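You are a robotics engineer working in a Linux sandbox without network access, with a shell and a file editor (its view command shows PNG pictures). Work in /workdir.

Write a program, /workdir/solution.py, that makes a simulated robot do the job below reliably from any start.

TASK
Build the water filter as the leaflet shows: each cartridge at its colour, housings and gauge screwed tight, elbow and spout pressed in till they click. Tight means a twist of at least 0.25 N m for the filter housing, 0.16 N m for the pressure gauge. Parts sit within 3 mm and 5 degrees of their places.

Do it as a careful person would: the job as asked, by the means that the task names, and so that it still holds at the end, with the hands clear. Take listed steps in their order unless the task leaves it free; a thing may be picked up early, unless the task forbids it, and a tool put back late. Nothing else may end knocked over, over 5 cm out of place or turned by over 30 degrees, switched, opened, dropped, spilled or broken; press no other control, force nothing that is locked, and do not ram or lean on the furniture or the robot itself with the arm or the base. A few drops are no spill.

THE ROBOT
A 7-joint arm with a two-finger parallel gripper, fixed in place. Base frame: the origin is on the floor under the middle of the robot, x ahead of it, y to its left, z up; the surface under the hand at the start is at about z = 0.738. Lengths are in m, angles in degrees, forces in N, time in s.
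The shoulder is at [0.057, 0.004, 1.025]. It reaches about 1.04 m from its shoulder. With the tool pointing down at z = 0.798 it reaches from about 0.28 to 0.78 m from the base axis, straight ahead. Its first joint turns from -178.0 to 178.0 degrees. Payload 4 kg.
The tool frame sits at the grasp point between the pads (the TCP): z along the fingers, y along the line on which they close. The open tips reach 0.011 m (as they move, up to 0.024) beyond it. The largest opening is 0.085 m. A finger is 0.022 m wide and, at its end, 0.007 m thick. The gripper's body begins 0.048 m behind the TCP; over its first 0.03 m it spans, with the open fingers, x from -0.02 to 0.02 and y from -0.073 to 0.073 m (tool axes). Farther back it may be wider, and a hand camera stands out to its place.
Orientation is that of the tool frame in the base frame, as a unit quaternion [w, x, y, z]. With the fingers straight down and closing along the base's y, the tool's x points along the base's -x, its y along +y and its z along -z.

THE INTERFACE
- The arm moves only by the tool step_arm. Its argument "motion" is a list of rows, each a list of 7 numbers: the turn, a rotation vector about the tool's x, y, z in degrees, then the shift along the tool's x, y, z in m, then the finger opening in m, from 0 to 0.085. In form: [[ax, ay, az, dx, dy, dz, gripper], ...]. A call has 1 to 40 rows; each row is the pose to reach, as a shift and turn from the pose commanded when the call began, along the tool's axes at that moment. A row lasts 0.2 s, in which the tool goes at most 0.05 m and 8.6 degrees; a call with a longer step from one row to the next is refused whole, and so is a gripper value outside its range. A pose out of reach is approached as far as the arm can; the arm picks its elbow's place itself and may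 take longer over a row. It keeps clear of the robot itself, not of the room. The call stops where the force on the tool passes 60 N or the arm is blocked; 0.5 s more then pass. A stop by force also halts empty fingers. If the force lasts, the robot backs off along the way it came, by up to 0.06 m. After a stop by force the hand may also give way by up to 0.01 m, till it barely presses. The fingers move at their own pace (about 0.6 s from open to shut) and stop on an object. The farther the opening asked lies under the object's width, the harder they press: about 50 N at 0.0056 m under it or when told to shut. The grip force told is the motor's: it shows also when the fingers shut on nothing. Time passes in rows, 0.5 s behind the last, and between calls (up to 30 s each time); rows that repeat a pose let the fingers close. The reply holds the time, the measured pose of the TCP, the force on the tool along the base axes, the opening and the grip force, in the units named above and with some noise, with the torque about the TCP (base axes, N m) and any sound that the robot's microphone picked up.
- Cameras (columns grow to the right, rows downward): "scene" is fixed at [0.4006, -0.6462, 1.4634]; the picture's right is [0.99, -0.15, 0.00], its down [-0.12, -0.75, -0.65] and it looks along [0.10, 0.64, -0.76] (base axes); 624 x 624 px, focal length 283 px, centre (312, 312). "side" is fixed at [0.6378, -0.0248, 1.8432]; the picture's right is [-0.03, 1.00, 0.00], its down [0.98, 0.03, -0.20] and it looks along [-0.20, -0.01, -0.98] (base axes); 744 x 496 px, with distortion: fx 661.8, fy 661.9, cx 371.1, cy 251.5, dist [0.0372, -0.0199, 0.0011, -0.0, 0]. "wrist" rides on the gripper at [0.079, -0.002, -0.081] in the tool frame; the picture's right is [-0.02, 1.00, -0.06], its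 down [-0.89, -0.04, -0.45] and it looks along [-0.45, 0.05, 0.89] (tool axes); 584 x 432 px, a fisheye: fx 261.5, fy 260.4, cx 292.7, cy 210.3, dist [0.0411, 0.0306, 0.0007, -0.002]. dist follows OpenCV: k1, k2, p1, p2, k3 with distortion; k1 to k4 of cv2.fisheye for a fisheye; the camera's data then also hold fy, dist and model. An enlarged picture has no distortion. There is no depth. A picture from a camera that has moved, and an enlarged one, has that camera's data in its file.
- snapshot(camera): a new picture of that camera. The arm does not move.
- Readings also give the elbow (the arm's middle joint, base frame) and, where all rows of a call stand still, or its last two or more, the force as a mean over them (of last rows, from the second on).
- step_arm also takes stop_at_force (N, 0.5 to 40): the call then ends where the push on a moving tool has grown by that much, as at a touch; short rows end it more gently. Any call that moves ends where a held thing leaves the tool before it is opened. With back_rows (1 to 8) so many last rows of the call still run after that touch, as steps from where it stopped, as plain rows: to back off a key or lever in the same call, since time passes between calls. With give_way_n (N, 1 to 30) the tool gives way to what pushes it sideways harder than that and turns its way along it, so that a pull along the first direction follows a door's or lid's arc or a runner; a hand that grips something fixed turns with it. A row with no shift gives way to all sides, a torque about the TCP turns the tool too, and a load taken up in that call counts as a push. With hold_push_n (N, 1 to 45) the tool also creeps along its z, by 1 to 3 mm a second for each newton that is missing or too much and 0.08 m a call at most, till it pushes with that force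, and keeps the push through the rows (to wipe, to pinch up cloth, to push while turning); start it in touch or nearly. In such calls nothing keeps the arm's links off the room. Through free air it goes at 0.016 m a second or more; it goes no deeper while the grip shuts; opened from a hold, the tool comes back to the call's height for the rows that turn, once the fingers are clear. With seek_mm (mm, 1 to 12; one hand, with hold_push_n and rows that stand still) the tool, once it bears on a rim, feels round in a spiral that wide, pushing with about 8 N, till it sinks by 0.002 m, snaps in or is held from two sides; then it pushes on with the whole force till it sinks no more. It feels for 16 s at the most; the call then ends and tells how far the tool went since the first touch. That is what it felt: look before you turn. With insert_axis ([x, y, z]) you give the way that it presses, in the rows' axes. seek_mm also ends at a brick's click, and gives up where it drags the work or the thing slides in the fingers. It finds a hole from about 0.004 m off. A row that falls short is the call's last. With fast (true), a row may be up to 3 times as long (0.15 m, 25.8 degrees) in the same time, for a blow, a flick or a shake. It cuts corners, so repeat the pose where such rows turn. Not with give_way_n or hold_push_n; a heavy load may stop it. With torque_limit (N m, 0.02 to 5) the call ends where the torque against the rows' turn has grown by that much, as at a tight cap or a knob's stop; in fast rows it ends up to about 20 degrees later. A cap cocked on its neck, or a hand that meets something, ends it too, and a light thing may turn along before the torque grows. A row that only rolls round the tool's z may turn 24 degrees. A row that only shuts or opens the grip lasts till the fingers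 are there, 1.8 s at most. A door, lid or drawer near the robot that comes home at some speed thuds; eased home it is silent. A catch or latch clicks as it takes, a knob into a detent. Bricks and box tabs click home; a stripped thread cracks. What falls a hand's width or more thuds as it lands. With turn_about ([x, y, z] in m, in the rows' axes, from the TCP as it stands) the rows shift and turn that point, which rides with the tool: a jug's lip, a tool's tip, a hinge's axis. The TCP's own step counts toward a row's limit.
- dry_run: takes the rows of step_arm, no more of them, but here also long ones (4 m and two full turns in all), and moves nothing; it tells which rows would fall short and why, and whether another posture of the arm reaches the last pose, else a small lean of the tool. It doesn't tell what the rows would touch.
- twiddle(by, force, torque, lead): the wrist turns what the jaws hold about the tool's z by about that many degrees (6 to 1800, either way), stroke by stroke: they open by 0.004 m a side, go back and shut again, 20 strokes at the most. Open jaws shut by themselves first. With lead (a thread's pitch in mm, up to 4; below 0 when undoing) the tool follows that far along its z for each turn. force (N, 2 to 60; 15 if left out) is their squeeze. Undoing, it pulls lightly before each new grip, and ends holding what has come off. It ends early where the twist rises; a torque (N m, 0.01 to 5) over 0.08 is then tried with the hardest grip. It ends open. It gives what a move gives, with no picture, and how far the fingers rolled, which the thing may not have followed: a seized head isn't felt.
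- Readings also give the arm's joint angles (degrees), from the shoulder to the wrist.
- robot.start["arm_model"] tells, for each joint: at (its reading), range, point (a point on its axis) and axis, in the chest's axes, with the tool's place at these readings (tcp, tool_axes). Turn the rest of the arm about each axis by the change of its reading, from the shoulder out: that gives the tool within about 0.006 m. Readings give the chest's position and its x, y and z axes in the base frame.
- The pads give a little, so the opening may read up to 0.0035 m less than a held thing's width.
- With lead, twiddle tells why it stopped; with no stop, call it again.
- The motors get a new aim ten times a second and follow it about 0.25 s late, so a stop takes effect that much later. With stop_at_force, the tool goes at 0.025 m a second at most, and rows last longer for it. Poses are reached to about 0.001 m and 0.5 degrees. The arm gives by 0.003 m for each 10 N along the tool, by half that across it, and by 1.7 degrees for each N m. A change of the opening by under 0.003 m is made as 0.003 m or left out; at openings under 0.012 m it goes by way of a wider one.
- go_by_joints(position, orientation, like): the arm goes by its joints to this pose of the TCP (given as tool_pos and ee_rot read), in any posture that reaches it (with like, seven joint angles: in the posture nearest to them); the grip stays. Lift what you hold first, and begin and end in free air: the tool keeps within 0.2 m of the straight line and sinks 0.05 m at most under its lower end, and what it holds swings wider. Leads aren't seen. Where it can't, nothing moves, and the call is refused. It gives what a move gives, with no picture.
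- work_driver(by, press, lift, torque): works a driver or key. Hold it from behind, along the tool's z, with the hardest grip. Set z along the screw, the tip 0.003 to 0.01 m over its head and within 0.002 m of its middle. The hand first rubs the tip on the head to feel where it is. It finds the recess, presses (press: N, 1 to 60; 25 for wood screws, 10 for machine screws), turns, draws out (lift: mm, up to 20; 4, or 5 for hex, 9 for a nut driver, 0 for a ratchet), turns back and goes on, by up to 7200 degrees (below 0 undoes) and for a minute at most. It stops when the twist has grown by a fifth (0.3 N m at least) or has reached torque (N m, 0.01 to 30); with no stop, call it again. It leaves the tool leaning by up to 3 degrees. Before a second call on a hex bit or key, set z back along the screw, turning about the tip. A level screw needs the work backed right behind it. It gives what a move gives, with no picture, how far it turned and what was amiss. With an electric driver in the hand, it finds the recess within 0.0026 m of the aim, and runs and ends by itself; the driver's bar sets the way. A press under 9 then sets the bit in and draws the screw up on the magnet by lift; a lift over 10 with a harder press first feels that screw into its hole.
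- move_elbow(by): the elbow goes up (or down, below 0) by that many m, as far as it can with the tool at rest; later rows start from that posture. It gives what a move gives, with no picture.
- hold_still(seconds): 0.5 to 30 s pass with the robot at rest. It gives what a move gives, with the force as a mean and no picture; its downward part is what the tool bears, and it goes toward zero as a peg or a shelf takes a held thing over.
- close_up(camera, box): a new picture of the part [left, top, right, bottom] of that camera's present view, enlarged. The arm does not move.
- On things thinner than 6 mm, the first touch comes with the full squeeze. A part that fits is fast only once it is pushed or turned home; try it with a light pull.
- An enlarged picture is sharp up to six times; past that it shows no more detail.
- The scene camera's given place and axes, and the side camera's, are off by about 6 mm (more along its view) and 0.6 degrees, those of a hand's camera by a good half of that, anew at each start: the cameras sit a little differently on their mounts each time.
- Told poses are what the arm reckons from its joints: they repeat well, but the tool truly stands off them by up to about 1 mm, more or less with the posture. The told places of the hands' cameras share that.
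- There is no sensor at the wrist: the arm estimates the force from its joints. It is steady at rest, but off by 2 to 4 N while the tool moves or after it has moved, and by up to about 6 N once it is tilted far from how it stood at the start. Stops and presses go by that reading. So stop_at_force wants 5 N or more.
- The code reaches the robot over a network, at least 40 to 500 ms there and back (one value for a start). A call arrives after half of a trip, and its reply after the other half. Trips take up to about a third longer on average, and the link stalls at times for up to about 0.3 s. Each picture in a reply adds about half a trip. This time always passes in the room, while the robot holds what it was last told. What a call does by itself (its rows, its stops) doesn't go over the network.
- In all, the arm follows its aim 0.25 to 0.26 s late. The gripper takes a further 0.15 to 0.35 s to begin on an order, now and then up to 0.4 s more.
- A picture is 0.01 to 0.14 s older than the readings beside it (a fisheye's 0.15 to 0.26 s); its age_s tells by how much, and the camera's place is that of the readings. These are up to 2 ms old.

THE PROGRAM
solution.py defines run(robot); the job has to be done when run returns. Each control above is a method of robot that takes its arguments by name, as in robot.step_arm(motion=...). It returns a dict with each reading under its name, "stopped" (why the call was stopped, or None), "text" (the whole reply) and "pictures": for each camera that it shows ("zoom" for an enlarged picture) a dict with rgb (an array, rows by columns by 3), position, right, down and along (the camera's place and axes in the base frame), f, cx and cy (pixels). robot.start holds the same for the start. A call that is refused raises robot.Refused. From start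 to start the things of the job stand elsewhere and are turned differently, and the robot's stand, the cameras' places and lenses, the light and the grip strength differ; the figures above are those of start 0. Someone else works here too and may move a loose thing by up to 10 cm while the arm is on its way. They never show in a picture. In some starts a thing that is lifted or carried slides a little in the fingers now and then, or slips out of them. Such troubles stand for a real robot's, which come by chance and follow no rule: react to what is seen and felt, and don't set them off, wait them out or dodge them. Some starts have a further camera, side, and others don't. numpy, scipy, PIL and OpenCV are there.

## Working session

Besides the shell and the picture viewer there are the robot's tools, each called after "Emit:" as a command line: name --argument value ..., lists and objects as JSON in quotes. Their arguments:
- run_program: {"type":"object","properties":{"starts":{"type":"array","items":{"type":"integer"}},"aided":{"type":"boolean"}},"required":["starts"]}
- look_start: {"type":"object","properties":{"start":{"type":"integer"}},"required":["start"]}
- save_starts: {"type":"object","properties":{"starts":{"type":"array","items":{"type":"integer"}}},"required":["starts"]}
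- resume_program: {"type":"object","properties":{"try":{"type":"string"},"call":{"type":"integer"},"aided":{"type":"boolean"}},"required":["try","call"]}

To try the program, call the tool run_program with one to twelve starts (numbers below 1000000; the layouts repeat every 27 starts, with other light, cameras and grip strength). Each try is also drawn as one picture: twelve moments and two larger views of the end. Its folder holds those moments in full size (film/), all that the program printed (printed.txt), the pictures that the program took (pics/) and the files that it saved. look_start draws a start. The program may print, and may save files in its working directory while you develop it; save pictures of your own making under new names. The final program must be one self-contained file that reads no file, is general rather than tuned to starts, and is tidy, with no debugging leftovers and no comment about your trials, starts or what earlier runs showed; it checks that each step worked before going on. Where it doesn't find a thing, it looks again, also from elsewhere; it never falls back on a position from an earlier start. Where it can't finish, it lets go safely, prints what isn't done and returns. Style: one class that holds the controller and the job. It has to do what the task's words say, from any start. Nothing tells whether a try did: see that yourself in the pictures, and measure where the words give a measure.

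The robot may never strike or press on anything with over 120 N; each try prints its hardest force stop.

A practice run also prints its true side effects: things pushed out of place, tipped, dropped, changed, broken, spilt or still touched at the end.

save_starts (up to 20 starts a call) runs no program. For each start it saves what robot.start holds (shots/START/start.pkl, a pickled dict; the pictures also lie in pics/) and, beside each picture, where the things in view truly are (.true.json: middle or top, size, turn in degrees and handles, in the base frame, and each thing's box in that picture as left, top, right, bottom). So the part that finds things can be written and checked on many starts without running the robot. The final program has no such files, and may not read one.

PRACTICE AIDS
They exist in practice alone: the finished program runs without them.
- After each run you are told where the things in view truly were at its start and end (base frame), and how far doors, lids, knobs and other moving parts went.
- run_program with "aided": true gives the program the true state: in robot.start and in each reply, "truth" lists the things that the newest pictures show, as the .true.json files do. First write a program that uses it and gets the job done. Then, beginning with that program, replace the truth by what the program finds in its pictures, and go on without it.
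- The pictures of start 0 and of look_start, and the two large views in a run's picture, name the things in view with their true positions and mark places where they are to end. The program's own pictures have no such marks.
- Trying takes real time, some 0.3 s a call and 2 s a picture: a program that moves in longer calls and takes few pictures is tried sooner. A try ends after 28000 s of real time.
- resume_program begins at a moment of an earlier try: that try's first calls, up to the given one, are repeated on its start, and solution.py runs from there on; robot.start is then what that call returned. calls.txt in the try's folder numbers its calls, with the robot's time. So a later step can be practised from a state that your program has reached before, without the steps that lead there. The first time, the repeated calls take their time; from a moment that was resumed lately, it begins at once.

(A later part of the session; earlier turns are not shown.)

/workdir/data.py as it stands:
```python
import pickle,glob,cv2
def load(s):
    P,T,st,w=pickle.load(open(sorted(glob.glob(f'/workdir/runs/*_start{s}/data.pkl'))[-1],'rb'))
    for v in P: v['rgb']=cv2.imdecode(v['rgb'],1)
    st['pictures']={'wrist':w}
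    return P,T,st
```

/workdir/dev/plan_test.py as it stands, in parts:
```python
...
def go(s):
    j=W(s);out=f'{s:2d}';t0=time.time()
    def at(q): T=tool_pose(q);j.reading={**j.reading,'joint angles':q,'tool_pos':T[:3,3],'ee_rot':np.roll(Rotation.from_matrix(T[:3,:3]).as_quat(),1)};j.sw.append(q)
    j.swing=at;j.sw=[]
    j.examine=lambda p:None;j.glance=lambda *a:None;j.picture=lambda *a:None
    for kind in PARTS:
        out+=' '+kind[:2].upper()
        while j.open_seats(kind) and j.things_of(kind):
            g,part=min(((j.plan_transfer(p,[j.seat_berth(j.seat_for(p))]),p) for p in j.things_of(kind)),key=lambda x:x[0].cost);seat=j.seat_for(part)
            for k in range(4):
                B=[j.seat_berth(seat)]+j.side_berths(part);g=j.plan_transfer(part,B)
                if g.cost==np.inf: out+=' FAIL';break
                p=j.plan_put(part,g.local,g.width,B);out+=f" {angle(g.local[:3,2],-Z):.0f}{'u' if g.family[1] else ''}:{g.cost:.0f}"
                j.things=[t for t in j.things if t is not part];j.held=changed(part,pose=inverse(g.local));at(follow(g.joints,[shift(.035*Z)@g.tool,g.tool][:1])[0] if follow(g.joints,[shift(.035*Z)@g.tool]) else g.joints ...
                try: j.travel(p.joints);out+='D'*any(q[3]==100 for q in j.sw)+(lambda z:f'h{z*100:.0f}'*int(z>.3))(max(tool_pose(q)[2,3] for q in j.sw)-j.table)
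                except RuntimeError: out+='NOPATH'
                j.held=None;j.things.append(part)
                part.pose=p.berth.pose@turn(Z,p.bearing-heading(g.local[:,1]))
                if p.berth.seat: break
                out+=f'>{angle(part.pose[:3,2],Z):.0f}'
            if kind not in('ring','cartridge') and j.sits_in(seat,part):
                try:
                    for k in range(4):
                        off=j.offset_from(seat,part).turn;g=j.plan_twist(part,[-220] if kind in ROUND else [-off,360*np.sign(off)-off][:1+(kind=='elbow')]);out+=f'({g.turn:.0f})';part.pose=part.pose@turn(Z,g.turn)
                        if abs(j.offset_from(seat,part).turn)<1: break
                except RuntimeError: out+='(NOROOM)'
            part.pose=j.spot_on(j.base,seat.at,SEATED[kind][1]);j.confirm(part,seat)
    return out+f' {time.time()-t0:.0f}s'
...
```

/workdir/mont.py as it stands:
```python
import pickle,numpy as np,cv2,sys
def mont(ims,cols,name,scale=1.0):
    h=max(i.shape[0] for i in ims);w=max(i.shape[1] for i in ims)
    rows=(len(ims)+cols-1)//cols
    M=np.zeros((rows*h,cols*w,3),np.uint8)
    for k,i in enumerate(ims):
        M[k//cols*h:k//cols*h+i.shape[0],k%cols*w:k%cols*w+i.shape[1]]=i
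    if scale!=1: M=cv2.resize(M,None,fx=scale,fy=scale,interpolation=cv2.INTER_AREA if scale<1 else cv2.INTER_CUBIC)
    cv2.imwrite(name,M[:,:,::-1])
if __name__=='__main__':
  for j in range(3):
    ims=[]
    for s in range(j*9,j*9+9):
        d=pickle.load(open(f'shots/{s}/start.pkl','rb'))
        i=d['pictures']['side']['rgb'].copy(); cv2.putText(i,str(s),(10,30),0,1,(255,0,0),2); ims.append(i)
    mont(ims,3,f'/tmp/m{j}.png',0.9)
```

```bash
cd /workdir && ./ev 55 56 60 62 65 | cut -c1-200; ls runs/025_start55 runs/025_start55/film
```

```text
#### 55
 318.2 DROP cartridge at [386.4 477.7 135.5] tilt 0
 322.7 SETBACK dropped on purpose <  mount_next put hover travel
 735.1 #64 FAILED base sc 0.00 moved [0.0 0.0 0.0] [ 0.0 -0.0 0.0] err [ 0.6 -0.0 0.3] tilt 0.0/0 yaw 28.2/28.0
 745.4 DROP housing at [551.1 196.1 346.2] tilt 105
 749.5 SETBACK dropped on purpose <  mount_next put hover find_base sweep travel
 862.3 REFUSED  [13.5 28.7 0.0 91.9 71.4 38.6 22.0]
 862.3 REFUSED  [ 0.9 32.4 0.5 92.9 85.5 14.0 8.3]
 994.6 SETBACK the housing can't be gripped where it lies <  mount_next
1075.5 SETBACK the housing can't be gripped where it lies <  mount_next
1157.3 SETBACK the housing can't be gripped where it lies <  mount_next
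1243.1 SETBACK the housing can't be gripped where it lies <  mount_next
1292.9 GIVE UP housing
1354.2 DROP gauge at [ 564.5 -360.4 91.6] tilt 180
1358.3 SETBACK dropped on purpose <  mount_next put hover travel
1414.4 ODD gauge [368 552] 9s
1489.7 #92 load gauge sc 0.14 moved [ 6.5 -5.5 -12.3] [ 12.3 -24.0 1.2] err [ 7.3 -5.5 -11.8] tilt 117.0/90
1489.7 SETBACK the gauge can't be put down as it is held <  mount_next put hover
1491.7 SETBACK the gauge can't be put down as it is held < f put hover
1493.6 REFUSED  [-7.9 40.6 0.0 42.3 0.0 97.2 0.0]
1560.5 ODD gauge [368 552] 9s
1618.6 SETBACK the gauge slipped out of the fingers <  mount_next take move step note
1673.7 ODD gauge [368 552] 10s
1793.5 SETBACK the gauge slipped out of the fingers <  mount_next take move step note
1848.3 GIVE UP gauge
1897.8 DROP elbow at [639.7 -80.4 55.1] tilt 90
1901.9 SETBACK dropped on purpose <  mount_next put hover travel
2145.7 DROP spout at [ 719.6 -100.6 145.7] tilt 3
2150.3 SETBACK dropped on purpose <  mount_next put hover travel
2204.0 ODD spout [368 552] 96s
2283.6 #134 load spout sc 0.51 moved [-0.0 0.3 -0.6] [-0.3 0.4 -0.0] err [ 0.0 0.5 -0.4] tilt 92.7/92 yaw -8.7/-25.0
2467.8 end cpu 599
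#### 56
 426.0 DROP cartridge at [408.1 167.6 166.7] tilt 0
 430.5 SETBACK dropped on purpose <  mount_next put hover travel
 627.4 REFUSED  [ 35.3 28.9 0.0 98.8 -37.2 21.3 51.6]
 636.4 DROP housing at [457.3 331.7 172.6] tilt 43
 640.9 SETBACK dropped on purpose <  mount_next put hover travel
 698.8 ODD housing [368 552] 8s
 772.5 #54 FAILED base sc 0.36 moved [0.0 0.0 0.0] [ 0.0 -0.0 0.0] err [-0.1 1.4 -0.2] tilt 0.1/0 yaw -8.1/-8.0
 778.2 REFUSED  [26.1 19.1 -0.0 90.1 24.7 32.0 -7.8]
 828.8 REFUSED  [-17.2 24.8 3.5 104.9 70.5 -32.8 -21.9]
 841.1 #55 FAILED base sc 0.47 moved [0.0 0.0 0.0] [-0.0 -0.0 -0.0] err [-0.2 1.0 0.0] tilt 0.1/0 yaw -7.9/-8.0
 995.1 REFUSED  [ 41.1 32.1 0.0 101.7 -86.9 -35.3 9.5]
1223.6 #83 FAILED base sc 0.35 moved [0.0 0.0 0.0] [-0.0 0.0 0.0] err [-0.3 -0.1 0.1] tilt 0.1/0 yaw -8.1/-8.0
1270.5 SETBACK the base isn't in sight <  mount_next put hover find_base
1573.5 REFUSED  [ -4.2 38.9 0.0 93.3 -76.5 21.7 -1.3]
1576.2 REFUSED  [ -4.2 38.9 0.0 93.3 -76.5 21.7 -1.3]
1582.5 DROP gauge at [764.2 88.0 179.6] tilt 53
1586.8 SETBACK dropped on purpose <  mount_next put hover travel
1645.0 ODD gauge [368 552] 9s
1687.4 SETBACK the gauge can't be gripped where it lies <  mount_next
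1743.2 ODD gauge [368 552] 8s
1781.0 SETBACK the gauge can't be gripped where it lies <  mount_next
1837.1 ODD gauge [368 552] 8s
1874.8 SETBACK the gauge can't be gripped where it lies <  mount_next
1930.5 ODD gauge [368 552] 8s
1930.5 GIVE UP gauge
1987.4 DROP elbow at [ 337.7 -186.3 83.2] tilt 90
1991.8 SETBACK dropped on purpose <  mount_next put hover travel
2053.5 ODD elbow [368 552] 17s
2095.1 ODD elbow [120 120] 6s
2095.1 #113 NOTFOUND elbow sc 0.17 moved [0.0 0.0 0.0] [ 0.0 -0.0 0.0] err [660.0 54.1 790.8] tilt 51.8/90 yaw -97.5/86.0
2095.1 SETBACK the elbow isn't where it was seen <  mount_next examine examine
2157.5 ODD elbow [368 552] 18s
2199.2 ODD elbow [120 120] 6s
2199.2 #115 NOTFOUND elbow sc 0.17 moved [0.0 0.0 0.0] [-0.0 0.0 0.0] err [659.8 54.7 790.8] tilt 56.2/90 yaw -98.2/86.0
2199.2 SETBACK the elbow isn't where it was seen <  mount_next examine examine
2262.1 ODD elbow [368 552] 18s
2303.6 ODD elbow [120 120] 5s
2303.6 #117 NOTFOUND elbow sc 0.05 moved [0.0 0.0 0.0] [-0.0 0.0 -0.0] err [ 609.4 -403.9 802.5] tilt 151.0/90 yaw 74.4/86.0
2303.6 SETBACK the elbow isn't where it was seen <  mount_next examine examine
2369.0 ODD elbow [368 552] 18s
2369.0 GIVE UP elbow
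2433.8 DROP spout at [ 598.6 -183.5 131.2] tilt 3
2437.9 SETBACK dropped on purpose <  mount_next put hover travel
2497.5 ODD spout [368 552] 88s
2555.0 #126 load spout sc 0.36 moved [-0.5 0.4 0.0] [0.9 0.5 0.0] err [-0.0 2.0 -1.0] tilt 94.2/93 yaw 113.8/103.0
2712.0 end cpu 638
#### 60
 313.5 DROP cartridge at [621.9 -87.5 106.1] tilt 0
 317.6 SETBACK dropped on purpose <  mount_next put hover travel
 561.8 REFUSED  [24.1 37.7 0.0 54.9 18.8 91.9 77.0]
 561.8 REFUSED  [ 28.3 51.3 0.0 42.7 3.0 80.4 -31.3]
 873.0 DROP housing at [585.4 245.6 255.9] tilt 8
 876.9 SETBACK dropped on purpose <  mount_next put hover travel
 932.4 ODD housing [368 552] 10s
 995.0 #78 load housing sc 0.30 moved [-0.0 1.0 -0.1] [-0.0 -0.9 0.3] err [-0.7 0.6 1.0] tilt 81.4/81
1143.9 DROP gauge at [ 686.3 -286.4 127.5] tilt 1
1148.2 SETBACK dropped on purpose <  mount_next put hover travel
1412.1 DROP elbow at [ 602.8 -270.5 139.8] tilt 89
1416.0 SETBACK dropped on purpose <  mount_next put hover travel
1472.0 ODD elbow [368 552] 18s
1513.5 ODD elbow [120 120] 7s
1513.5 #105 NOTFOUND elbow sc 0.24 moved [0.0 0.0 0.0] [-0.0 -0.0 -0.0] err [ 243.0 1711.1 792.7] tilt 52.9/90 yaw -90.5/-70.0
1513.5 SETBACK the elbow isn't where it was seen <  mount_next examine examine
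1573.6 ODD elbow [368 552] 22s
1617.8 ODD elbow [120 120] 8s
1617.8 #107 NOTFOUND elbow sc 0.24 moved [0.0 0.0 0.0] [-0.0 0.0 0.0] err [ 250.4 1673.4 793.1] tilt 49.0/90 yaw -90.0/-70.0
1617.8 SETBACK the elbow isn't where it was seen <  mount_next examine examine
1679.3 ODD elbow [368 552] 20s
1720.8 SETBACK the elbow can't be gripped where it lies <  mount_next
1771.5 ODD elbow [368 552] 19s
1771.5 GIVE UP elbow
1838.6 DROP spout at [653.4 270.2 259.2] tilt 1
1842.3 SETBACK dropped on purpose <  mount_next put hover travel
1897.2 ODD spout [368 552] 97s
1936.8 ODD spout [120 120] 18s
1936.8 #115 NOTFOUND spout sc 0.28 moved [0.0 0.0 0.0] [ 0.0 0.0 -0.0] err [-490.6 -352.5 91.8] tilt 149.2/114 yaw 87.4/168.0
1936.8 SETBACK the spout isn't where it was seen <  mount_next examine examine
2005.6 ODD spout [368 552] 104s
2046.9 ODD spout [120 120] 18s
2046.9 #117 NOTFOUND spout sc 0.33 moved [0.0 0.0 0.0] [-0.0 0.0 0.0] err [-519.4 139.0 62.0] tilt 32.1/114 yaw -85.5/168.0
2046.9 SETBACK the spout isn't where it was seen <  mount_next examine examine
2118.6 ODD spout [368 552] 98s
2156.7 ODD spout [120 120] 16s
2156.7 #119 NOTFOUND spout sc 0.17 moved [0.0 0.0 0.0] [0.0 0.0 0.0] err [-149.4 -362.9 52.9] tilt 1.6/114 yaw 94.3/168.0
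2156.7 SETBACK the spout isn't where it was seen <  mount_next examine examine
2225.2 ODD spout [368 552] 97s
2225.2 GIVE UP spout
2257.5 end cpu 935
#### 62
 297.2 DROP cartridge at [477.4 154.8 132.5] tilt 1
 301.1 SETBACK dropped on purpose <  mount_next put hover travel
 482.7 SETBACK the cartridge can't be gripped where it lies <  mount_next
 527.3 ODD cartridge [368 552] 8s
 786.2 REFUSED  [ 43.3 25.4 0.0 95.3 -33.7 30.0 61.5]
 786.2 REFUSED  [ 40.1 23.6 0.1 101.3 -50.2 14.3 61.4]
 796.0 DROP housing at [443.2 293.8 260.8] tilt 13
 799.9 SETBACK dropped on purpose <  mount_next put hover travel
 846.7 ODD housing [368 552] 9s
 911.0 REFUSED  [ 18.5 37.4 -0.0 87.7 -56.9 26.4 -7.1]
 913.1 REFUSED  [ 18.5 37.4 -0.0 87.7 -56.9 26.4 -7.1]
1051.6 ODD housing [120 120] 2s
1051.6 #77 NOTFOUND housing sc 0.01 moved [0.0 0.0 0.0] [0.0 0.0 0.0] err [ 246.3 -301.7 -74.2] tilt 89.4/0
1051.6 SETBACK the housing isn't where it was seen <  mount_next examine examine
1100.9 ODD housing [368 552] 9s
1140.2 ODD housing [120 120] 2s
1140.2 #79 NOTFOUND housing sc 0.24 moved [0.0 0.0 0.0] [0.0 0.0 0.0] err [37.8 2.9 1.8] tilt 51.5/0
1140.2 SETBACK the housing isn't where it was seen <  mount_next examine examine
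1188.6 ODD housing [368 552] 9s
1226.1 ODD housing [120 120] 1s
1226.1 #81 NOTFOUND housing sc 0.10 moved [0.0 0.0 0.0] [-0.0 0.0 -0.0] err [98.2 0.3 11.2] tilt 1.3/0
1226.1 SETBACK the housing isn't where it was seen <  mount_next examine examine
1275.9 ODD housing [368 552] 9s
1315.7 ODD housing [124 120] 2s
1315.7 #83 NOTFOUND housing sc 0.10 moved [0.0 0.0 0.0] [ 0.0 0.0 -0.0] err [ 337.7 -553.8 8.5] tilt 148.4/0
1315.7 SETBACK the housing isn't where it was seen <  mount_next examine examine
1367.2 ODD housing [368 552] 9s
1367.2 GIVE UP housing
1424.2 SETBACK the gauge slipped out of the fingers <  mount_next take move step note
1499.8 SETBACK the gauge can't be gripped where it lies <  mount_next
1577.3 SETBACK the gauge can't be gripped where it lies <  mount_next
1651.3 SETBACK the gauge can't be gripped where it lies <  mount_next
1699.5 GIVE UP gauge
1758.7 DROP elbow at [506.5 -40.4 135.1] tilt 81
1762.1 SETBACK dropped on purpose <  mount_next put hover travel
1856.4 REFUSED  [-15.5 34.1 -0.0 103.7 72.7 -43.6 4.8]
1863.3 SETBACK the elbow slipped out of the fingers <  mount_next put hover travel travel swing note
1961.2 REFUSED  [ 46.8 42.3 0.0 93.3 -73.6 -42.0 -13.4]
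2108.1 DROP spout at [692.8 -88.1 126.0] tilt 5
2111.7 SETBACK dropped on purpose <  mount_next put hover travel
2162.9 ODD spout [368 552] 95s
2215.4 #126 load spout sc 0.46 moved [-0.3 -0.1 0.1] [0.4 0.2 0.0] err [-1.2 0.9 -0.3] tilt 93.2/93 yaw 144.9/119.0
2222.2 SETBACK the spout slipped out of the fingers <  mount_next put hover travel travel swing note
2271.4 ODD spout [368 552] 94s
2309.1 ODD spout [120 120] 17s
2309.1 #127 NOTFOUND spout sc 0.26 moved [0.0 0.0 0.0] [-0.0 0.0 0.0] err [-308.7 -248.9 40.8] tilt 28.6/78 yaw 177.1/-69.0
2309.1 SETBACK the spout isn't where it was seen <  mount_next examine examine
2375.4 ODD spout [368 552] 91s
2414.8 ODD spout [120 120] 16s
2414.8 #129 NOTFOUND spout sc 0.27 moved [0.0 0.0 0.0] [0.0 0.0 0.0] err [-366.7 -74.2 111.6] tilt 29.3/78 yaw -90.4/-69.0
2414.8 SETBACK the spout isn't where it was seen <  mount_next examine examine
2478.7 ODD spout [368 552] 94s
2478.7 GIVE UP spout
2511.6 end cpu 1012
#### 65
 410.3 #40 refit cartridge sc 0.54 moved [ 0.8 -0.2 0.2] [-0.1 0.0 -0.0] err [ 1.3 -0.6 -0.9] tilt 0.2/0
 419.5 REFUSED  [ -5.6 45.6 0.0 54.1 -13.0 89.1 -54.8]
 433.7 DROP cartridge at [627.1 17.4 126.3] tilt 0
 438.1 SETBACK dropped on purpose <  mount_next put hover travel
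 561.3 DROP housing at [538.7 44.2 270.8] tilt 0
 565.6 SETBACK dropped on purpose <  mount_next put hover travel
 784.4 REFUSED  [-37.5 31.0 -0.0 82.2 18.3 38.9 -66.1]
 784.4 REFUSED  [-45.9 30.7 0.2 93.8 41.0 15.7 -55.4]
 936.3 REFUSED  [ 55.4 29.1 0.0 107.9 59.5 96.4 37.5]
1095.3 DROP gauge at [610.1 105.0 146.5] tilt 0
1099.4 SETBACK dropped on purpose <  mount_next put hover travel
1438.0 REFUSED  [ 12.3 44.2 -0.0 66.7 -16.0 39.6 67.1]
1438.0 REFUSED  [ 5.0 40.8 -0.1 74.6 -41.6 16.6 65.8]
1449.4 DROP elbow at [680.1 119.5 182.7] tilt 22
1453.5 SETBACK dropped on purpose <  mount_next put hover travel
1507.3 ODD elbow [368 552] 18s
1564.7 #98 load elbow sc 0.49 moved [-4.0 0.9 7.3] [ -1.0 -29.8 -0.2] err [ -2.8 1.7 -14.4] tilt 119.5/90 yaw -17.1/76.0
1564.7 SETBACK the elbow can't be put down as it is held <  mount_next put hover
1567.4 SETBACK the elbow can't be put down as it is held < f put hover
1740.1 REFUSED  [-1.1 46.5 -0.0 83.8 61.7 27.8 12.0]
1742.2 REFUSED  [-1.1 46.5 -0.0 83.8 61.7 27.8 12.0]
1937.4 DROP spout at [461.2 162.5 306.3] tilt 0
1941.2 SETBACK dropped on purpose <  mount_next put hover travel
1995.0 ODD spout [368 552] 97s
2033.3 ODD spout [120 120] 17s
2033.3 #129 NOTFOUND spout sc 0.31 moved [0.0 0.0 0.0] [ 0.0 0.0 -0.0] err [-303.2 -562.6 33.4] tilt 148.4/114 yaw 134.8/49.0
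2033.3 SETBACK the spout isn't where it was seen <  mount_next examine examine
2104.3 ODD spout [368 552] 100s
2143.2 ODD spout [120 120] 16s
2143.2 #131 NOTFOUND spout sc 0.29 moved [0.0 0.0 0.0] [-0.0 -0.0 0.0] err [-330.0 -504.2 83.3] tilt 32.2/114 yaw -99.4/49.0
2143.2 SETBACK the spout isn't where it was seen <  mount_next examine examine
2212.1 ODD spout [368 552] 95s
2252.1 ODD spout [120 120] 15s
2252.1 #133 NOTFOUND spout sc 0.25 moved [0.0 0.0 0.0] [-0.0 -0.0 -0.0] err [-339.9 -380.2 73.5] tilt 26.7/114 yaw 89.8/49.0
2252.1 SETBACK the spout isn't where it was seen <  mount_next examine examine
2318.7 ODD spout [368 552] 96s
2318.7 GIVE UP spout
2351.9 end cpu 804
runs/025_start55:
calls.txt
dev.pkl
film
film.png
log.txt
pics
printed.txt
solution.py

runs/025_start55/film:
00_0s.png
01_57s.png
02_148s.png
03_233s.png
04_365s.png
05_533s.png
06_824s.png
07_1070s.png
08_1390s.png
09_1712s.png
10_2000s.png
11_2468s.png
```

```bash
cd /workdir && grep -H "slipped" runs/*/log.txt | sed 's/runs\///; s/\/log.txt//; s/RuntimeError: //; s/f mount_next mount_next//' | cut -c1-170; ls runs | sed 's/_start.*//' | uniq -c | tail -8 | tr '\n' ' '; cat src/a_shapes.py | sed -n 1,200p
```

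```text
021_start24: 689.8 SETBACK the elbow slipped out of the fingers < build mount_next mount_next put hover find_base sweep travel swing note
022_start13: 921.0 SETBACK the gauge slipped out of the fingers < build mount_next mount_next put hover travel swing note
022_start4: 158.8 SETBACK the ring slipped out of the fingers < build mount_next mount_next put hover travel swing note
022_start4: 370.4 SETBACK the ring slipped out of the fingers < build mount_next mount_next put feel step note
024_start27: 766.1 SETBACK the housing slipped out of the fingers <  take move step note
024_start27:1083.3 SETBACK the housing slipped out of the fingers < swing f call _answer  put hover travel swing swing note
024_start29: 347.5 SETBACK the cartridge slipped out of the fingers <  take move step note
024_start37: 365.4 SETBACK the cartridge slipped out of the fingers <  put hover travel swing note
024_start44: 174.8 SETBACK the ring slipped out of the fingers <  put hover travel swing note
025_start55:1618.6 SETBACK the gauge slipped out of the fingers <  mount_next take move step note
025_start55:1793.5 SETBACK the gauge slipped out of the fingers <  mount_next take move step note
025_start62:1424.2 SETBACK the gauge slipped out of the fingers <  mount_next take move step note
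025_start62:1863.3 SETBACK the elbow slipped out of the fingers <  mount_next put hover travel travel swing note
025_start62:2222.2 SETBACK the spout slipped out of the fingers <  mount_next put hover travel travel swing note
      3 018       3 019       1 020       3 021       3 022       8 023      12 024       8 025 """Assembles the three-stage water filter.

Every thing is modelled as a few convex solids. The same solids serve as outlines to find it in the
pictures of the wrist camera and as obstacles when grips and paths are chosen.
"""
from functools import lru_cache, partial
from itertools import islice, product
from types import SimpleNamespace as Record

import cv2
import numpy as np
from scipy.sparse.csgraph import dijkstra
from scipy.spatial.transform import Rotation

MM = 0.001
X, Y, Z = np.eye(3)
SHOULDER = np.array([0.06, 0, 1.025])


# ---------------------------------------------------------------------------------------------- poses

def turn(axis, degrees):
    """The 4 x 4 pose that turns about an axis through the origin."""
    pose = np.eye(4)
    pose[:3, :3] = cv2.Rodrigues(np.asarray(axis, float) * np.radians(degrees))[0]
    return pose


def shift(vector):
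    pose = np.eye(4)
    pose[:3, 3] = vector
    return pose


def inverse(pose):
    return np.linalg.inv(pose)


def apply(pose, points):
    return np.asarray(points) @ pose[:3, :3].T + pose[:3, 3]


def norm(vectors):
    return np.linalg.norm(vectors, axis=-1)


def unit(vectors):
    return vectors / (norm(vectors)[..., None] + 1e-12)


def angle(a, b):
    return np.degrees(np.arccos(np.clip(unit(a) @ unit(b), -1, 1)))


def heading(vector):
    return np.degrees(np.arctan2(vector[1], vector[0]))


def wrap(degrees):
    return (degrees + 180) % 360 - 180


def rotation_vector(pose):
    return Rotation.from_matrix(pose[:3, :3]).as_rotvec(degrees=True)


def changed(record, **fields):
    return Record(**{**vars(record), **fields})


# ---------------------------------------------------------------------------------------------- shapes

# Every solid is bounded by planes with these normals; the last is that of the leaflet's page.
FACES = np.array([(turn(Z, a) @ turn(Y, e))[:3, 0] for a in range(0, 360, 15) for e in (-45, 0, 45)]
                 + [Z, -Z, -turn(X, -30)[:3, 1]])
CIRCLE = np.array([turn(Z, a)[:3, 0] for a in np.arange(0, 360, 7.5)])


def lathe(*profile, at=(0, 0)):
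    """Corner points of a round solid from its (radius, height) pairs."""
    return np.vstack([radius * CIRCLE + (*at, height) for radius, height in profile])


def box(xs, ys, zs):
    return np.array(list(product(xs, ys, zs)), float)


def rod(start, end, radius, across):
    """Corner points of a cylinder that juts 1 mm past both ends; `across` is any direction square to it."""
    along = unit(np.subtract(end, start))
    rim = radius * CIRCLE[::3, :2] @ [across, np.cross(along, across)]
    return np.vstack([rim + start - along, rim + end + along])


# Nominal sizes in mm. The whole kit is larger or smaller by one factor, which is measured on the base.
BOSSES = [(-100, 35), (0, 35), (100, 35)]
LABELS = [(x, -3, 34.2) for x, _ in BOSSES]
PORTS = {"elbow": (-128, -45.2), "gauge": (-50, -45.2), "spout": (128, -45.2)}
PLATE_TOP, PORT_TOP, BLOCK_TOP, REST_TOP = 34, 51, 26, 17
BLOCK_HOLES = [(0, -85), (0, 0), (0, 85)]
NECK = [(0, 0, 57), (0, 0, 129.5), (0, -4.8, 142.6), (0, -17, 151), (0, -29, 153), (0, -45.4, 151.8),
        (0, -54.5, 143.6), (0, -56, 130), (0, -56, 118.5)]

# Each solid has a material; a solid without one is an obstacle whose outline isn't looked for.
SHAPES = {
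    "base": [("plate", box((-159.5, 159.5), (-74.8, 74.8), (5.5, 32.2)))]
    + [(None, lathe((24.1, PLATE_TOP), (24.1, 49), (22.4, PORT_TOP), at=at)) for at in BOSSES]
    + [(None, lathe((5.5, PORT_TOP), (4.3, 59.5), at=at)) for at in BOSSES]
    + [("hole", lathe((20.2, PORT_TOP), at=at)) for at in BOSSES]
    + [("label", box((x - 17, x + 17), (y - 4.5, y + 4.5), (z,))) for x, y, z in LABELS]
    + [(material, lathe((11.1, 35.5), (11.1, 51.5), at=at))
       for material, at in zip(("blue", "brass", None), PORTS.values())]
    + [("hole", lathe((radius, PORT_TOP), at=at)) for radius, at in zip((5.4, 5.1, 4.8), PORTS.values())],
    "ring": [("red", lathe((27.5, 0), (28.9, 1), (28.9, 3), (27.5, 4))), ("not red", lathe((24.4, 2)))],
    "cartridge": [("core", lathe((17.3, 0), (18.9, 1.3), (18.9, 98.7), (17.3, 100))),
                  ("hole", lathe((6.5, 0.7))), ("hole", lathe((6.5, 99.3)))],
    "housing": [("collar", lathe((28.3, 0), (28.3, 18))), (None, lathe((26.8, 18), (26.8, 102))),
                ("blue", lathe((26.8, 102), (26.8, 109.2), (20.8, 115))),
                ("blue", np.vstack([box((-19.5, 19.5), (-5.6, 5.6), (114, 128)), box((-17.5, 17.5), (-4.6, 4.6), [130])]))],
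    "gauge": [("steel", lathe((18, 22.2), (20.15, 24.2), (20.15, 38.7))), ("rim", lathe((20.15, 38.7))),
              ("dial", lathe((18.3, 38.9))), ("hole", lathe((1.8, 39))), ("back", lathe((18, 22.2))),
              ("brass", lathe((3.6, 0), (4.4, 1), (4.4, 14))), ("brass", lathe((8.5, 12.5), (8.5, 22.2)))],
    "elbow": [("blue", lathe((8.75, 15.5), (8.75, 41.8), (6, 44.6))), ("blue", lathe((4.5, 0), (4.5, 17))),
              ("barb", rod((-6, 0, 34.5), (-31, 0, 34.5), 4.3, Y))],
    "spout": [("steel", lathe((9, 17), (9, 57), (6, 59))), ("steel", lathe((4.4, 0), (4.4, 19)))]
    + [("steel", rod(a, b, 4.45, X)) for a, b in zip(NECK, NECK[1:])],
    "block": [("wood", box((-30, 30), (-115, 115), (0, BLOCK_TOP)))]
    + [("hole", lathe((5.7, BLOCK_TOP), at=at)) for at in BLOCK_HOLES],
    "rest": [(None, box((-135, 135), (-21, 21), (0, REST_TOP)))],
    "leaflet": [("paper", np.array([(x, y, z) for x in (-210, 210) for y, z in ((-96, 0), (57, 265))], float)),
                (None, np.array([(x, y, z) for x in (-210, 210) for y, z in ((-96, 0), (57, 265), (96, 0))], float))],
}

PARTS = {"ring": 3, "cartridge": 3, "housing": 3, "gauge": 1, "elbow": 1, "spout": 1}
ROUND = ("ring", "cartridge", "housing", "gauge")

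# How a material's edge shows: the picture's channel and the sign of the step inward (0 for either).
BLUES = ("blue", "collar", "barb")
EDGES = {**dict.fromkeys(BLUES, ("navy", 1)), "brass": ("blue", -1), "red": ("red", 1), "not red": ("red", -1),
         "hole": ("light", -1), "dial": ("light", 1)}
EDGES_FROM_ABOVE = {**EDGES, **dict.fromkeys(BLUES, ("blue", 1)), "steel": ("light", 1), "back": ("light", 1)}
ANY_EDGE = ("rgb", 0)


def make_shape(solids, scale):
    corners = [points * MM * scale for _, points in solids]
    cloud = np.vstack(corners)
    middle = (cloud.min(0) + cloud.max(0)) / 2
    skin = [np.linspace(*np.split(points[::4 if len(points) > 12 else 1], 2), 6).reshape(-1, 3) for points in corners]
    return Record(materials=[material for material, _ in solids], corners=corners, cloud=cloud, skin=np.vstack(skin),
                  planes=np.array([(points @ FACES.T).max(0) for points in corners]),
                  middle=middle, half=cloud.max(0) - middle, radius=norm(cloud - middle).max())


@lru_cache(maxsize=None)
def shape_of(kind, scale):
    return make_shape(SHAPES[kind], scale)


def make_thing(kind, pose, scale):
    scale = 1.0 if kind in ("leaflet", "rest") else scale
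    tilt = {"ring": 3, "spout": 3, "gauge": 2, "elbow": 1.5, "housing": 0.7}.get(kind, 0.3)
    return Record(kind=kind, pose=pose, scale=scale, shape=shape_of(kind, scale), score=0.0, hint=0.6,
                  slack=(5, 5, 1.5, tilt, tilt, 10))


def middle_of(thing):
    return apply(thing.pose, thing.shape.middle)


def distance_to(thing, points):
    """How far each point lies outside the thing; below zero inside it."""
    heights = apply(inverse(thing.pose), points) @ FACES.T
    return np.min([(heights - planes).max(-1) for planes in thing.shape.planes], axis=0)


def pierce(shape, points, eye, margin):
    """For the lines from points to an eye, how far along each one leaves each solid; -inf where it misses."""
    slope = (unit(eye - points) @ FACES.T + 1e-9).astype(np.float32)[:, None]
    reach = (shape.planes + margin - (points @ FACES.T)[:, None]).astype(np.float32) / slope
    enters = np.where(slope < 0, reach, -np.inf).max(-1)
    leaves = np.where(slope > 0, reach, np.inf).min(-1)
    return np.where(enters < leaves, leaves, -np.inf)


def tip_reach(gap):
    """How far the finger tips stand beyond the TCP at an opening."""
    return np.sqrt(0.05715 ** 2 - (gap / 2 - 0.00585) ** 2) - 0.0335


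def finger_solids(gap):
    """Corner points, in the tool frame, of the parts of the gripper that the wrist camera sees."""
    half, tip = gap / 2 / MM, tip_reach(gap) / MM
    joint = box((-13.5, 13.5), (half + 1, half + 31), (tip - 57, tip - 38))
    finger = [box((-11, 11), (half, half + 7.5), (tip - 38, tip)),
              np.vstack([box((-8, 8), (half + 7, half + 13), (tip - 38, tip - 22)), joint]),
              np.vstack([joint, box((-19.5, 19.5), (5, 72), (-95, -72))])]
    palm = [box((-38, 38), (0, 42), (-110, -70)), box((-20, 20), (0, 25), (-70, -54))]
    return [points * (1, side, 1) * MM for points in finger + palm for side in (1, -1)]
```

```bash
cd /workdir && cat ov.py dv.py py | head -60; ./lg 55 | awk '$1>950 && $1<1000 || $1>1400 && $1<1800' | cut -c1-200; ./lg 56 | awk '$1>1640 && $1<1690'| cut -c1-200; ./lg 62 | awk '$1>1400 && $1<1500 || $1>440 && $1<490'| cut -c1-200
```

```text
# ov.py RUN_GLOB [first last] -> /tmp/a.png
import sys,glob,pickle,cv2
from mont import mont
ims=[]
for a in sys.argv[1:]:
    s,*r=a.split(':');d=sorted(glob.glob(f'/workdir/runs/*_start{s}' if '_' not in s else f'/workdir/runs/{s}'))[-1];O=pickle.load(open(d+'/dev.pkl','rb'))[0]
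    if r: O=O[int(r[0]):int(r[-1])+1 or None]
    ims+=[cv2.imdecode(o,1) for o in O]
mont(ims,min(7,len(ims)),'/tmp/a.png')
# offline helpers
import sys,time,pickle,glob;sys.path.insert(0,'/workdir')
for f in sorted(glob.glob('/workdir/src/[abc]_*.py')): exec(compile(open(f).read(),f,'exec'))
from data import load
from mont import mont
np.set_printoptions(precision=4,suppress=True,linewidth=170)
cv2.setNumThreads(1)
NEW=[4,5,7,9,10,15,16,18,20,22,23,24];OLD=[1,2,3,8,13,17]
def V(v,mount=np.eye(4)):
    T=shift(v['p']);T[:3,:3]=v['R'];w=make_view(v,T,v['gap'],mount);w.raw=v;w.tool=T;return w
def draw(view,things,k=1,crop=None,mask=False,others=()):
    im=view.raw['rgb'].copy()
    if mask: im[view.free<.5]=im[view.free<.5]//2+np.uint8([60,0,0])
    o=np.zeros(2)
    if crop is not None:
        c=project(view,middle_of(things[0]));h=1.25*things[0].shape.radius/pixel_size(view,middle_of(things[0]));o=c-h;k=crop/(2*h)
        im=cv2.warpAffine(im,np.array([[k,0,-o[0]*k],[0,k,-o[1]*k]]),(crop,crop),flags=cv2.INTER_CUBIC)
    elif k!=1: im=cv2.warpAffine(im,np.array([[k,0,0],[0,k,0.]]),(int(im.shape[1]*k),int(im.shape[0]*k)),flags=cv2.INTER_CUBIC)
    for t in things:
        m=match_edges(view,t,.0015,others)
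        if m is None: continue
        for p,off,s in zip(project(view,apply(t.pose,m.points)),m.offset,m.strength):
            good=s*np.exp(-.5*(off/max(.6,.0005/m.size))**2)>.4
            cv2.circle(im,tuple(((p-o)*k*8).astype(int).tolist()),8,(0,255,0) if good else (255,0,255),-1,cv2.LINE_AA,3)
    return im
def label(im,s): cv2.putText(im,str(s),(4,16),0,.5,(0,0,0),3);cv2.putText(im,str(s),(4,16),0,.5,(255,255,0),1);return im
def pmap(f,xs):
    import multiprocessing as mp
    with mp.Pool(2) as p: return p.map(f,xs,1)
def cal(s):
    pose,sc,mount=pickle.load(open(f'/workdir/dev/cal{s}.pkl','rb'));return make_thing('base',pose,sc),mount
def solid_resid(views,t,reach=.002,others=()):
    """per solid rows: dx,dy,dz_low,dz_high,grow | offset (mm)"""
    out={}
    for v in views:
        m=match_edges(v,t,reach,others)
        if m is None: continue
        W=apply(t.pose,m.points);p=project(v,W)
        J=np.array([((project(v,W+t.pose[:3,k]*1e-4)-p)*m.normals).sum(1)*10 for k in (0,1,2,2)]+[0*m.offset+.001/m.size]).T
        h=m.points@FACES.T;D=np.array([np.where(m.materials==str(mat),(h-pl).max(1),9) for pl,mat in zip(t.shape.planes,t.shape.materials)]);own=D.argmin(0)
        for k in set(own):
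            z=t.shape.corners[k][:,2];f=(m.points[:,2]-z.min()+1e-7)/(np.ptp(z)+1e-7);A=np.c_[J,m.offset]*m.size*1e3;A[:,2]*=1-f;A[:,3]*=f
            out.setdefault(k,[]).append(A[(own==k)&(m.strength>.5)])
    return {k:np.vstack(v) for k,v in out.items()}
def rls(A,lam=.3):
    w=np.ones(len(A));J=A[:,:-1]
    for _ in range(15):
        x=np.linalg.solve(J.T@(J*w[:,None])+lam*np.eye(5),J.T@(w*A[:,-1]));r=A[:,-1]-J@x;w=1/(1+(r/.6)**2)**2
    return x.round(2),round(float(np.median(abs(r))),2),len(A)
#!/bin/bash
rm -f /tmp/a.png /tmp/b.png
 980.8   #73 exam housing sc 0.78 moved [-0.0  0.1  1.7] [ 0.1 -0.1 -1.5] err [-0.3 -0.0  0.1] tilt 0.0/0
 983.4   #75 refit base sc 0.79 moved [-0.3  0.4  0.2] [-0.0  0.0 -0.1] err [0.1 0.1 0.4] tilt 0.1/0 yaw 28.1/28.0
 983.4 CONFIRM housing (-100, 35) {'aside': 0.4, 'above': 1.5, 'lean': 0.1, 'turn': -0.0} True
 983.4 == next housing
 994.6   #76 exam housing sc 0.74 moved [-0.7  0.6  0.9] [0.1 0.0 0.0] err [0.2 1.2 0.4] tilt 90.0/91
 994.6  plan housing 25 inf  0.1s
 994.6 SETBACK RuntimeError: the housing can't be gripped where it lies < f mount_next mount_next mount_next
1414.4  ODD gauge [368 552] 9s
1414.4 stock 30s rest:0.60/0.00@[432 321 747]t0 leaf:0.50/0.74@[842 237 874]t1 bloc:0.70/0.67@[ 601 -255  751]t0 elbo:0.73/0.61@[ 482 -260  747]t90 spou:0.60/0.59@[ 681 -306  826]t6 gaug:0.68/0.52@[ 5
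1414.4 == next gauge
1452.3   #88 exam gauge sc 0.77 moved [ 0.2 -0.3  1.3] [-0.7 -0.1  1.1] err [0.4 0.3 0.3] tilt 179.9/180
1452.3  plan gauge 45 10.7 ((9, 180), 135) 1.9s
1465.3   #90 refit gauge sc 0.75 moved [0.2 0.1 0.0] [ 0.0 -0.0 -0.0] err [0.7 0.4 0.3] tilt 179.9/180
1474.5   #91 load gauge sc 0.80 moved [0.1 0.0 0.2] [-0.0  0.2 -0.1] err [0.4 0.1 0.6] tilt 179.6/180
1489.7   #92 load gauge sc 0.14 moved [  6.5  -5.5 -12.3] [ 12.3 -24.0   1.2] err [  7.3  -5.5 -11.8] tilt 117.0/90
1489.7 SETBACK RuntimeError: the gauge can't be put down as it is held < f mount_next mount_next mount_next put hover
1491.7 SETBACK RuntimeError: the gauge can't be put down as it is held < f put hover
1493.6    REFUSED go_by_joints it found no way there; nothing moved [-7.9 40.6  0.0 42.3  0.0 97.2  0.0]
1560.5  ODD gauge [368 552] 9s
1560.5 stock 30s rest:0.60/0.00@[432 321 747]t0 leaf:0.50/0.73@[843 237 875]t1 bloc:0.70/0.69@[ 601 -255  751]t0 elbo:0.73/0.71@[ 482 -260  746]t90 spou:0.60/0.60@[ 682 -306  827]t6 gaug:0.69/0.51@[61
1560.5 == next gauge
1600.2   #93 exam gauge sc 0.76 moved [ 0.2 -0.5  2.1] [-0.0 -0.5  1.0] err [0.4 0.7 0.9] tilt 179.9/180
1600.2  plan gauge 45 11.0 ((9, 0), 135) 1.8s
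1610.8   #95 refit gauge sc 0.56 moved [-1.3 -0.5 -0.0] [-0.0 -0.0 -0.0] err [-0.9  0.2  0.8] tilt 179.9/180
1618.6 SETBACK RuntimeError: the gauge slipped out of the fingers < f mount_next mount_next mount_next take move step note
1673.7  ODD gauge [368 552] 10s
1673.7 stock 32s rest:0.60/0.00@[432 321 747]t0 leaf:0.50/0.70@[843 237 874]t1 bloc:0.70/0.62@[ 601 -255  751]t0 elbo:0.73/0.67@[ 482 -260  746]t90 spou:0.60/0.65@[ 681 -306  827]t5 gaug:0.66/0.48@[61
1673.7 == next gauge
1713.0   #96 exam gauge sc 0.75 moved [-0.1 -0.3  1.9] [ 0.1 -0.2  0.7] err [-0.2  0.5  0.8] tilt 180.0/180
1713.0  plan gauge 45 11.1 ((10, 0), 150) 2.3s
1725.2   #98 refit gauge sc 0.71 moved [0.3 0.9 0.0] [0.0 0.0 0.0] err [0.0 1.4 0.8] tilt 180.0/180
1734.7   #99 load gauge sc 0.60 moved [ 0.0  0.1 -0.0] [-0.1 -0.0  0.0] err [0.4 1.9 1.5] tilt 179.7/180
1750.5   #100 load gauge sc 0.62 moved [-0.1 -0.1  0.2] [ 0.6  0.4 -0.0] err [ 0.7 -0.5  1.9] tilt 90.7/90
1761.0   #101 refit gauge sc 0.65 moved [-2.0 -1.6  0.6] [ 0.3  0.3 -0.0] err [ 0.2 -1.0  0.8] tilt 90.6/90
1774.0   #102 exam gauge sc 0.68 moved [-0.7  0.9 -0.6] [-0.3 -0.4 -0.1] err [-0.5 -0.1  0.3] tilt 90.2/90
1774.0  plan gauge 45 2.0 ((5, 180), 60) 1.6s
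1785.6   #104 refit gauge sc 0.72 moved [ 0.2 -0.3  0.0] [-0.0  0.1  0.0] err [-0.3 -0.4  0.3] tilt 90.2/90
1793.5 SETBACK RuntimeError: the gauge slipped out of the fingers < f mount_next mount_next mount_next take move step note
1645.0  ODD gauge [368 552] 9s
1645.0 stock 31s rest:0.60/0.00@[510 287 749]t0 leaf:0.55/0.77@[887  88 878]t0 bloc:0.57/0.57@[ 464 -278  752]t0 elbo:0.81/0.72@[ 341 -187  747]t90 spou:0.60/0.56@[ 537 -326  823]t5 gaug:0.44/0.54@[67
1645.0 == next gauge
1687.4   #103 exam gauge sc 0.66 moved [-0.1  0.2  0.6] [-0.2 -2.6  0.2] err [0.1 1.3 0.2] tilt 89.5/90
1687.4  plan gauge 45 inf  0.3s
1687.4 SETBACK RuntimeError: the gauge can't be gripped where it lies < f mount_next mount_next mount_next
 444.0   #37 refit cartridge sc 0.84 moved [-0.4 -0.5  0.1] [ 0.0 -0.1 -0.0] err [ 0.1 -1.0  0.4] tilt 0.1/0
 452.6   #38 load cartridge sc 0.70 moved [-0.6 -0.5  0.1] [-0.7  0.2 -0.0] err [-0.6 -1.5  0.5] tilt 0.4/0
 459.4   #39 refit base sc 0.76 moved [-0.7 -0.2  0.1] [-0.0  0.0 -0.0] err [-0.7 -0.8  0.6] tilt 0.0/0 yaw -0.1/0.0
 460.8   #40 load cartridge sc 0.70 moved [ 0.1  0.2 -0.1] [ 0.2 -0.1  0.4] err [-0.0 -0.7  1.0] tilt 0.1/0
 471.8   #41 refit cartridge sc 0.82 moved [ 0.4 -0.3  0.5] [ 1.1 -0.3  1.2] err [-0.5 -0.6  1.0] tilt 1.0/0
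 471.8 CONFIRM cartridge (100, 35) {'aside': 1.4, 'above': 0.5, 'lean': 1.1, 'turn': 0.0} True
 471.8 == next cartridge
 482.7   #42 exam cartridge sc 0.57 moved [ 5.1  8.4 -4.8] [  -0.0 -180.0   -0.1] err [ 20.1 196.3 -70.4] tilt 90.0/0
 482.7  colour [-4.6 -3.6] [array([0.1, 2.7], dtype=float32)]
 482.7  plan cartridge 17 inf  0.1s
 482.7 SETBACK RuntimeError: the cartridge can't be gripped where it lies < f mount_next mount_next mount_next
1405.8   #85 exam gauge sc 0.62 moved [ 0.2 -0.4  0.1] [ 1.2 -0.2 -0.8] err [ 0.0 -0.8  0.7] tilt 56.3/56
1405.8  plan gauge 45 1.8 ((3, 0), 30) 0.3s
1416.2   #87 refit gauge sc 0.91 moved [-0.2  0.2 -0.4] [-0.1  0.0  0.0] err [-0.2 -0.6  0.3] tilt 56.3/56
1424.2 SETBACK RuntimeError: the gauge slipped out of the fingers < f mount_next mount_next mount_next take move step note
1474.4 stock 17s rest:0.60/0.00@[494 461 751]t0 leaf:0.42/0.90@[891 202 880]t0 bloc:0.62/0.64@[ 591 -123  754]t0 elbo:0.86/0.71@[ 514 -253  749]t89 spou:0.60/0.68@[ 681 -139  827]t6 gaug:0.46/0.63@[ 6
1474.4 == next gauge
1499.8   #88 exam gauge sc 0.64 moved [-0.4 -0.5  0.1] [-0.5 -0.1  0.7] err [-0.3 -0.7  0.7] tilt 56.3/56
1499.8  plan gauge 45 inf  0.1s
1499.8 SETBACK RuntimeError: the gauge can't be gripped where it lies < f mount_next mount_next mount_next
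```

```bash
cd /workdir && ./py ov.py 55:76:77 55:88:104 56:103:104 62:42:43 62:85:89; ./lg 55 1465 1492;  ./lg 55 1610 1620; ./lg 55 1785 1794; ./lg 62 1416 1425
```

```text
1465.3 #90 refit gauge sc 0.75 moved [0.2 0.1 0.0] [ 0.0 -0.0 -0.0] err [0.7 0.4 0.3] tilt 179.9/180
1466.4 .step [ 0.0 0.0 0.0 0.1 -0.2 5.1 55.5] p [ 533.2 -343.3 794.5] F [-0.8 0.3 0.3] Tz 0.15 g 55.2 
1469.7 .step [ 0.0 0.0 0.0 -0.0 0.0 40.0 55.5] {'saf': 8} p [ 557.7 -356.7 766.6] F [0.6 0.2 0.8] Tz 0.01 g 55.2 
1471.6 .step [0.0 0.0 0.0 0.0 0.0 0.0 0.0] p [ 557.7 -356.6 766.5] F [0.8 0.2 0.8] Tz 0.0 g 41.6 
1473.3 .step [ -0.1 -0.1 -0.1 24.9 -0.3 -25.1 0.0] p [ 558.4 -356.2 801.8] F [-0.3 0.5 -2.1] Tz 0.08 g 41.6 
1474.5 #91 load gauge sc 0.80 moved [0.1 0.0 0.2] [-0.0 0.2 -0.1] err [0.4 0.1 0.6] tilt 179.6/180
1479.1 .go_b [-40 21 -1 113 40 -11 -31] p [ 566.1 -363.4 1008.9] F [ 0.9 0.5 -0.9] Tz 0.05 g 41.6 
1482.9 .go_b [ -3 36 0 80 0 43 -51] p [697.2 -38.0 932.8] F [-1.2 2.3 -0.8] Tz 0.02 g 41.2 
1486.6 .go_b [ 31 51 -2 46 -40 98 -70] p [ 424.7 477.3 1028.4] F [-2.3 0.2 -1.2] Tz -0.27 g 41.2 
1488.5 .go_b [ 32 65 -1 59 -41 77 -51] p [425.4 476.5 798.2] F [-2.5 1.1 -0.3] Tz -0.07 g 41.2 
1489.7 #92 load gauge sc 0.14 moved [ 6.5 -5.5 -12.3] [ 12.3 -24.0 1.2] err [ 7.3 -5.5 -11.8] tilt 117.0/90
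1489.7 SETBACK RuntimeError: the gauge can't be put down as it is held < f mount_next mount_next mount_next put hover
1491.7 SETBACK RuntimeError: the gauge can't be put down as it is held < f put hover
1610.8 #95 refit gauge sc 0.56 moved [-1.3 -0.5 -0.0] [-0.0 -0.0 -0.0] err [-0.9 0.2 0.8] tilt 179.9/180
1612.0 .step [-0.0 -0.0 0.0 1.0 0.2 4.1 55.5] p [ 578.7 -102.9 795.1] F [-0.9 1.1 -0.6] Tz 0.15 g 56.0 
1615.3 .step [-0.0 0.0 0.0 -0.0 0.0 40.0 55.5] {'saf': 8} p [602.6 -89.2 767.0] F [-2.6 0.4 -0.5] Tz 0.04 g 56.0 
1617.3 .step [0.0 0.0 0.0 0.0 0.0 0.0 0.0] p [603.2 -89.6 767.1] F [-2.3 0.4 -1.0] Tz 0.1 g 40.7 
1618.6 .step [ -0.1 0.1 0.0 -24.8 -0.6 -25.4 0.0] p [602.3 -89.9 795.5] F [-2.1 1.6 -2.4] Tz -0.04 g 29.5 STOP stopped in row 5: the held thing left the tool; the commande 
1618.6 SETBACK RuntimeError: the gauge slipped out of the fingers < f mount_next mount_next mount_next take move step note
1785.6 #104 refit gauge sc 0.72 moved [ 0.2 -0.3 0.0] [-0.0 0.1 0.0] err [-0.3 -0.4 0.3] tilt 90.2/90
1786.8 .step [ 0.1 0.0 -0.1 0.2 0.2 5.2 55.5] p [386.6 503.4 807.6] F [-2.0 1.9 -0.5] Tz 0.06 g 55.2 
1790.1 .step [-0.0 0.0 -0.0 -0.0 -0.0 40.0 55.5] {'saf': 8} p [402.7 490.8 772.5] F [-0.1 1.7 1.2] Tz -0.03 g 55.2 
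1792.0 .step [0.0 0.0 0.0 0.0 0.0 0.0 0.0] p [402.5 490.9 772.7] F [-0.1 1.7 1.2] Tz -0.03 g 41.2 
1793.5 .step [ 0.2 0.0 -0.0 17.9 0.0 -29.9 0.0] p [402.4 491.1 804.3] F [-0.8 0.3 -0.8] Tz 0.12 g 29.5 STOP stopped in row 5: the held thing left the tool; the commande 
1793.5 SETBACK RuntimeError: the gauge slipped out of the fingers < f mount_next mount_next mount_next take move step note
1416.2 #87 refit gauge sc 0.91 moved [-0.2 0.2 -0.4] [-0.1 0.0 0.0] err [-0.2 -0.6 0.3] tilt 56.3/56
1417.9 .step [-0.1 -0.0 -0.0 -0.0 0.1 5.5 53.8] p [ 652.8 -195.3 811.8] F [-0.8 0.9 -1.1] Tz -0.02 g 54.4 
1421.1 .step [-0.0 0.0 0.0 0.0 0.0 40.0 53.8] {'saf': 8} p [ 647.9 -178.6 775.9] F [-0.8 1.3 0.6] Tz 0.01 g 54.4 
1422.8 .step [0.0 0.0 0.0 0.0 0.0 0.0 0.0] p [ 648.3 -178.2 776.0] F [-0.4 1.7 -0.1] Tz 0.0 g 39.1 
1424.2 .step [ -0.2 0.1 -0.0 -15.4 -0.1 -31.4 0.0] p [ 648.7 -178.6 808.1] F [-0.1 2.6 -1.8] Tz -0.21 g 0.0 STOP stopped in row 5: the held thing left the tool; the commande 
1424.2 SETBACK RuntimeError: the gauge slipped out of the fingers < f mount_next mount_next mount_next take move step note
```

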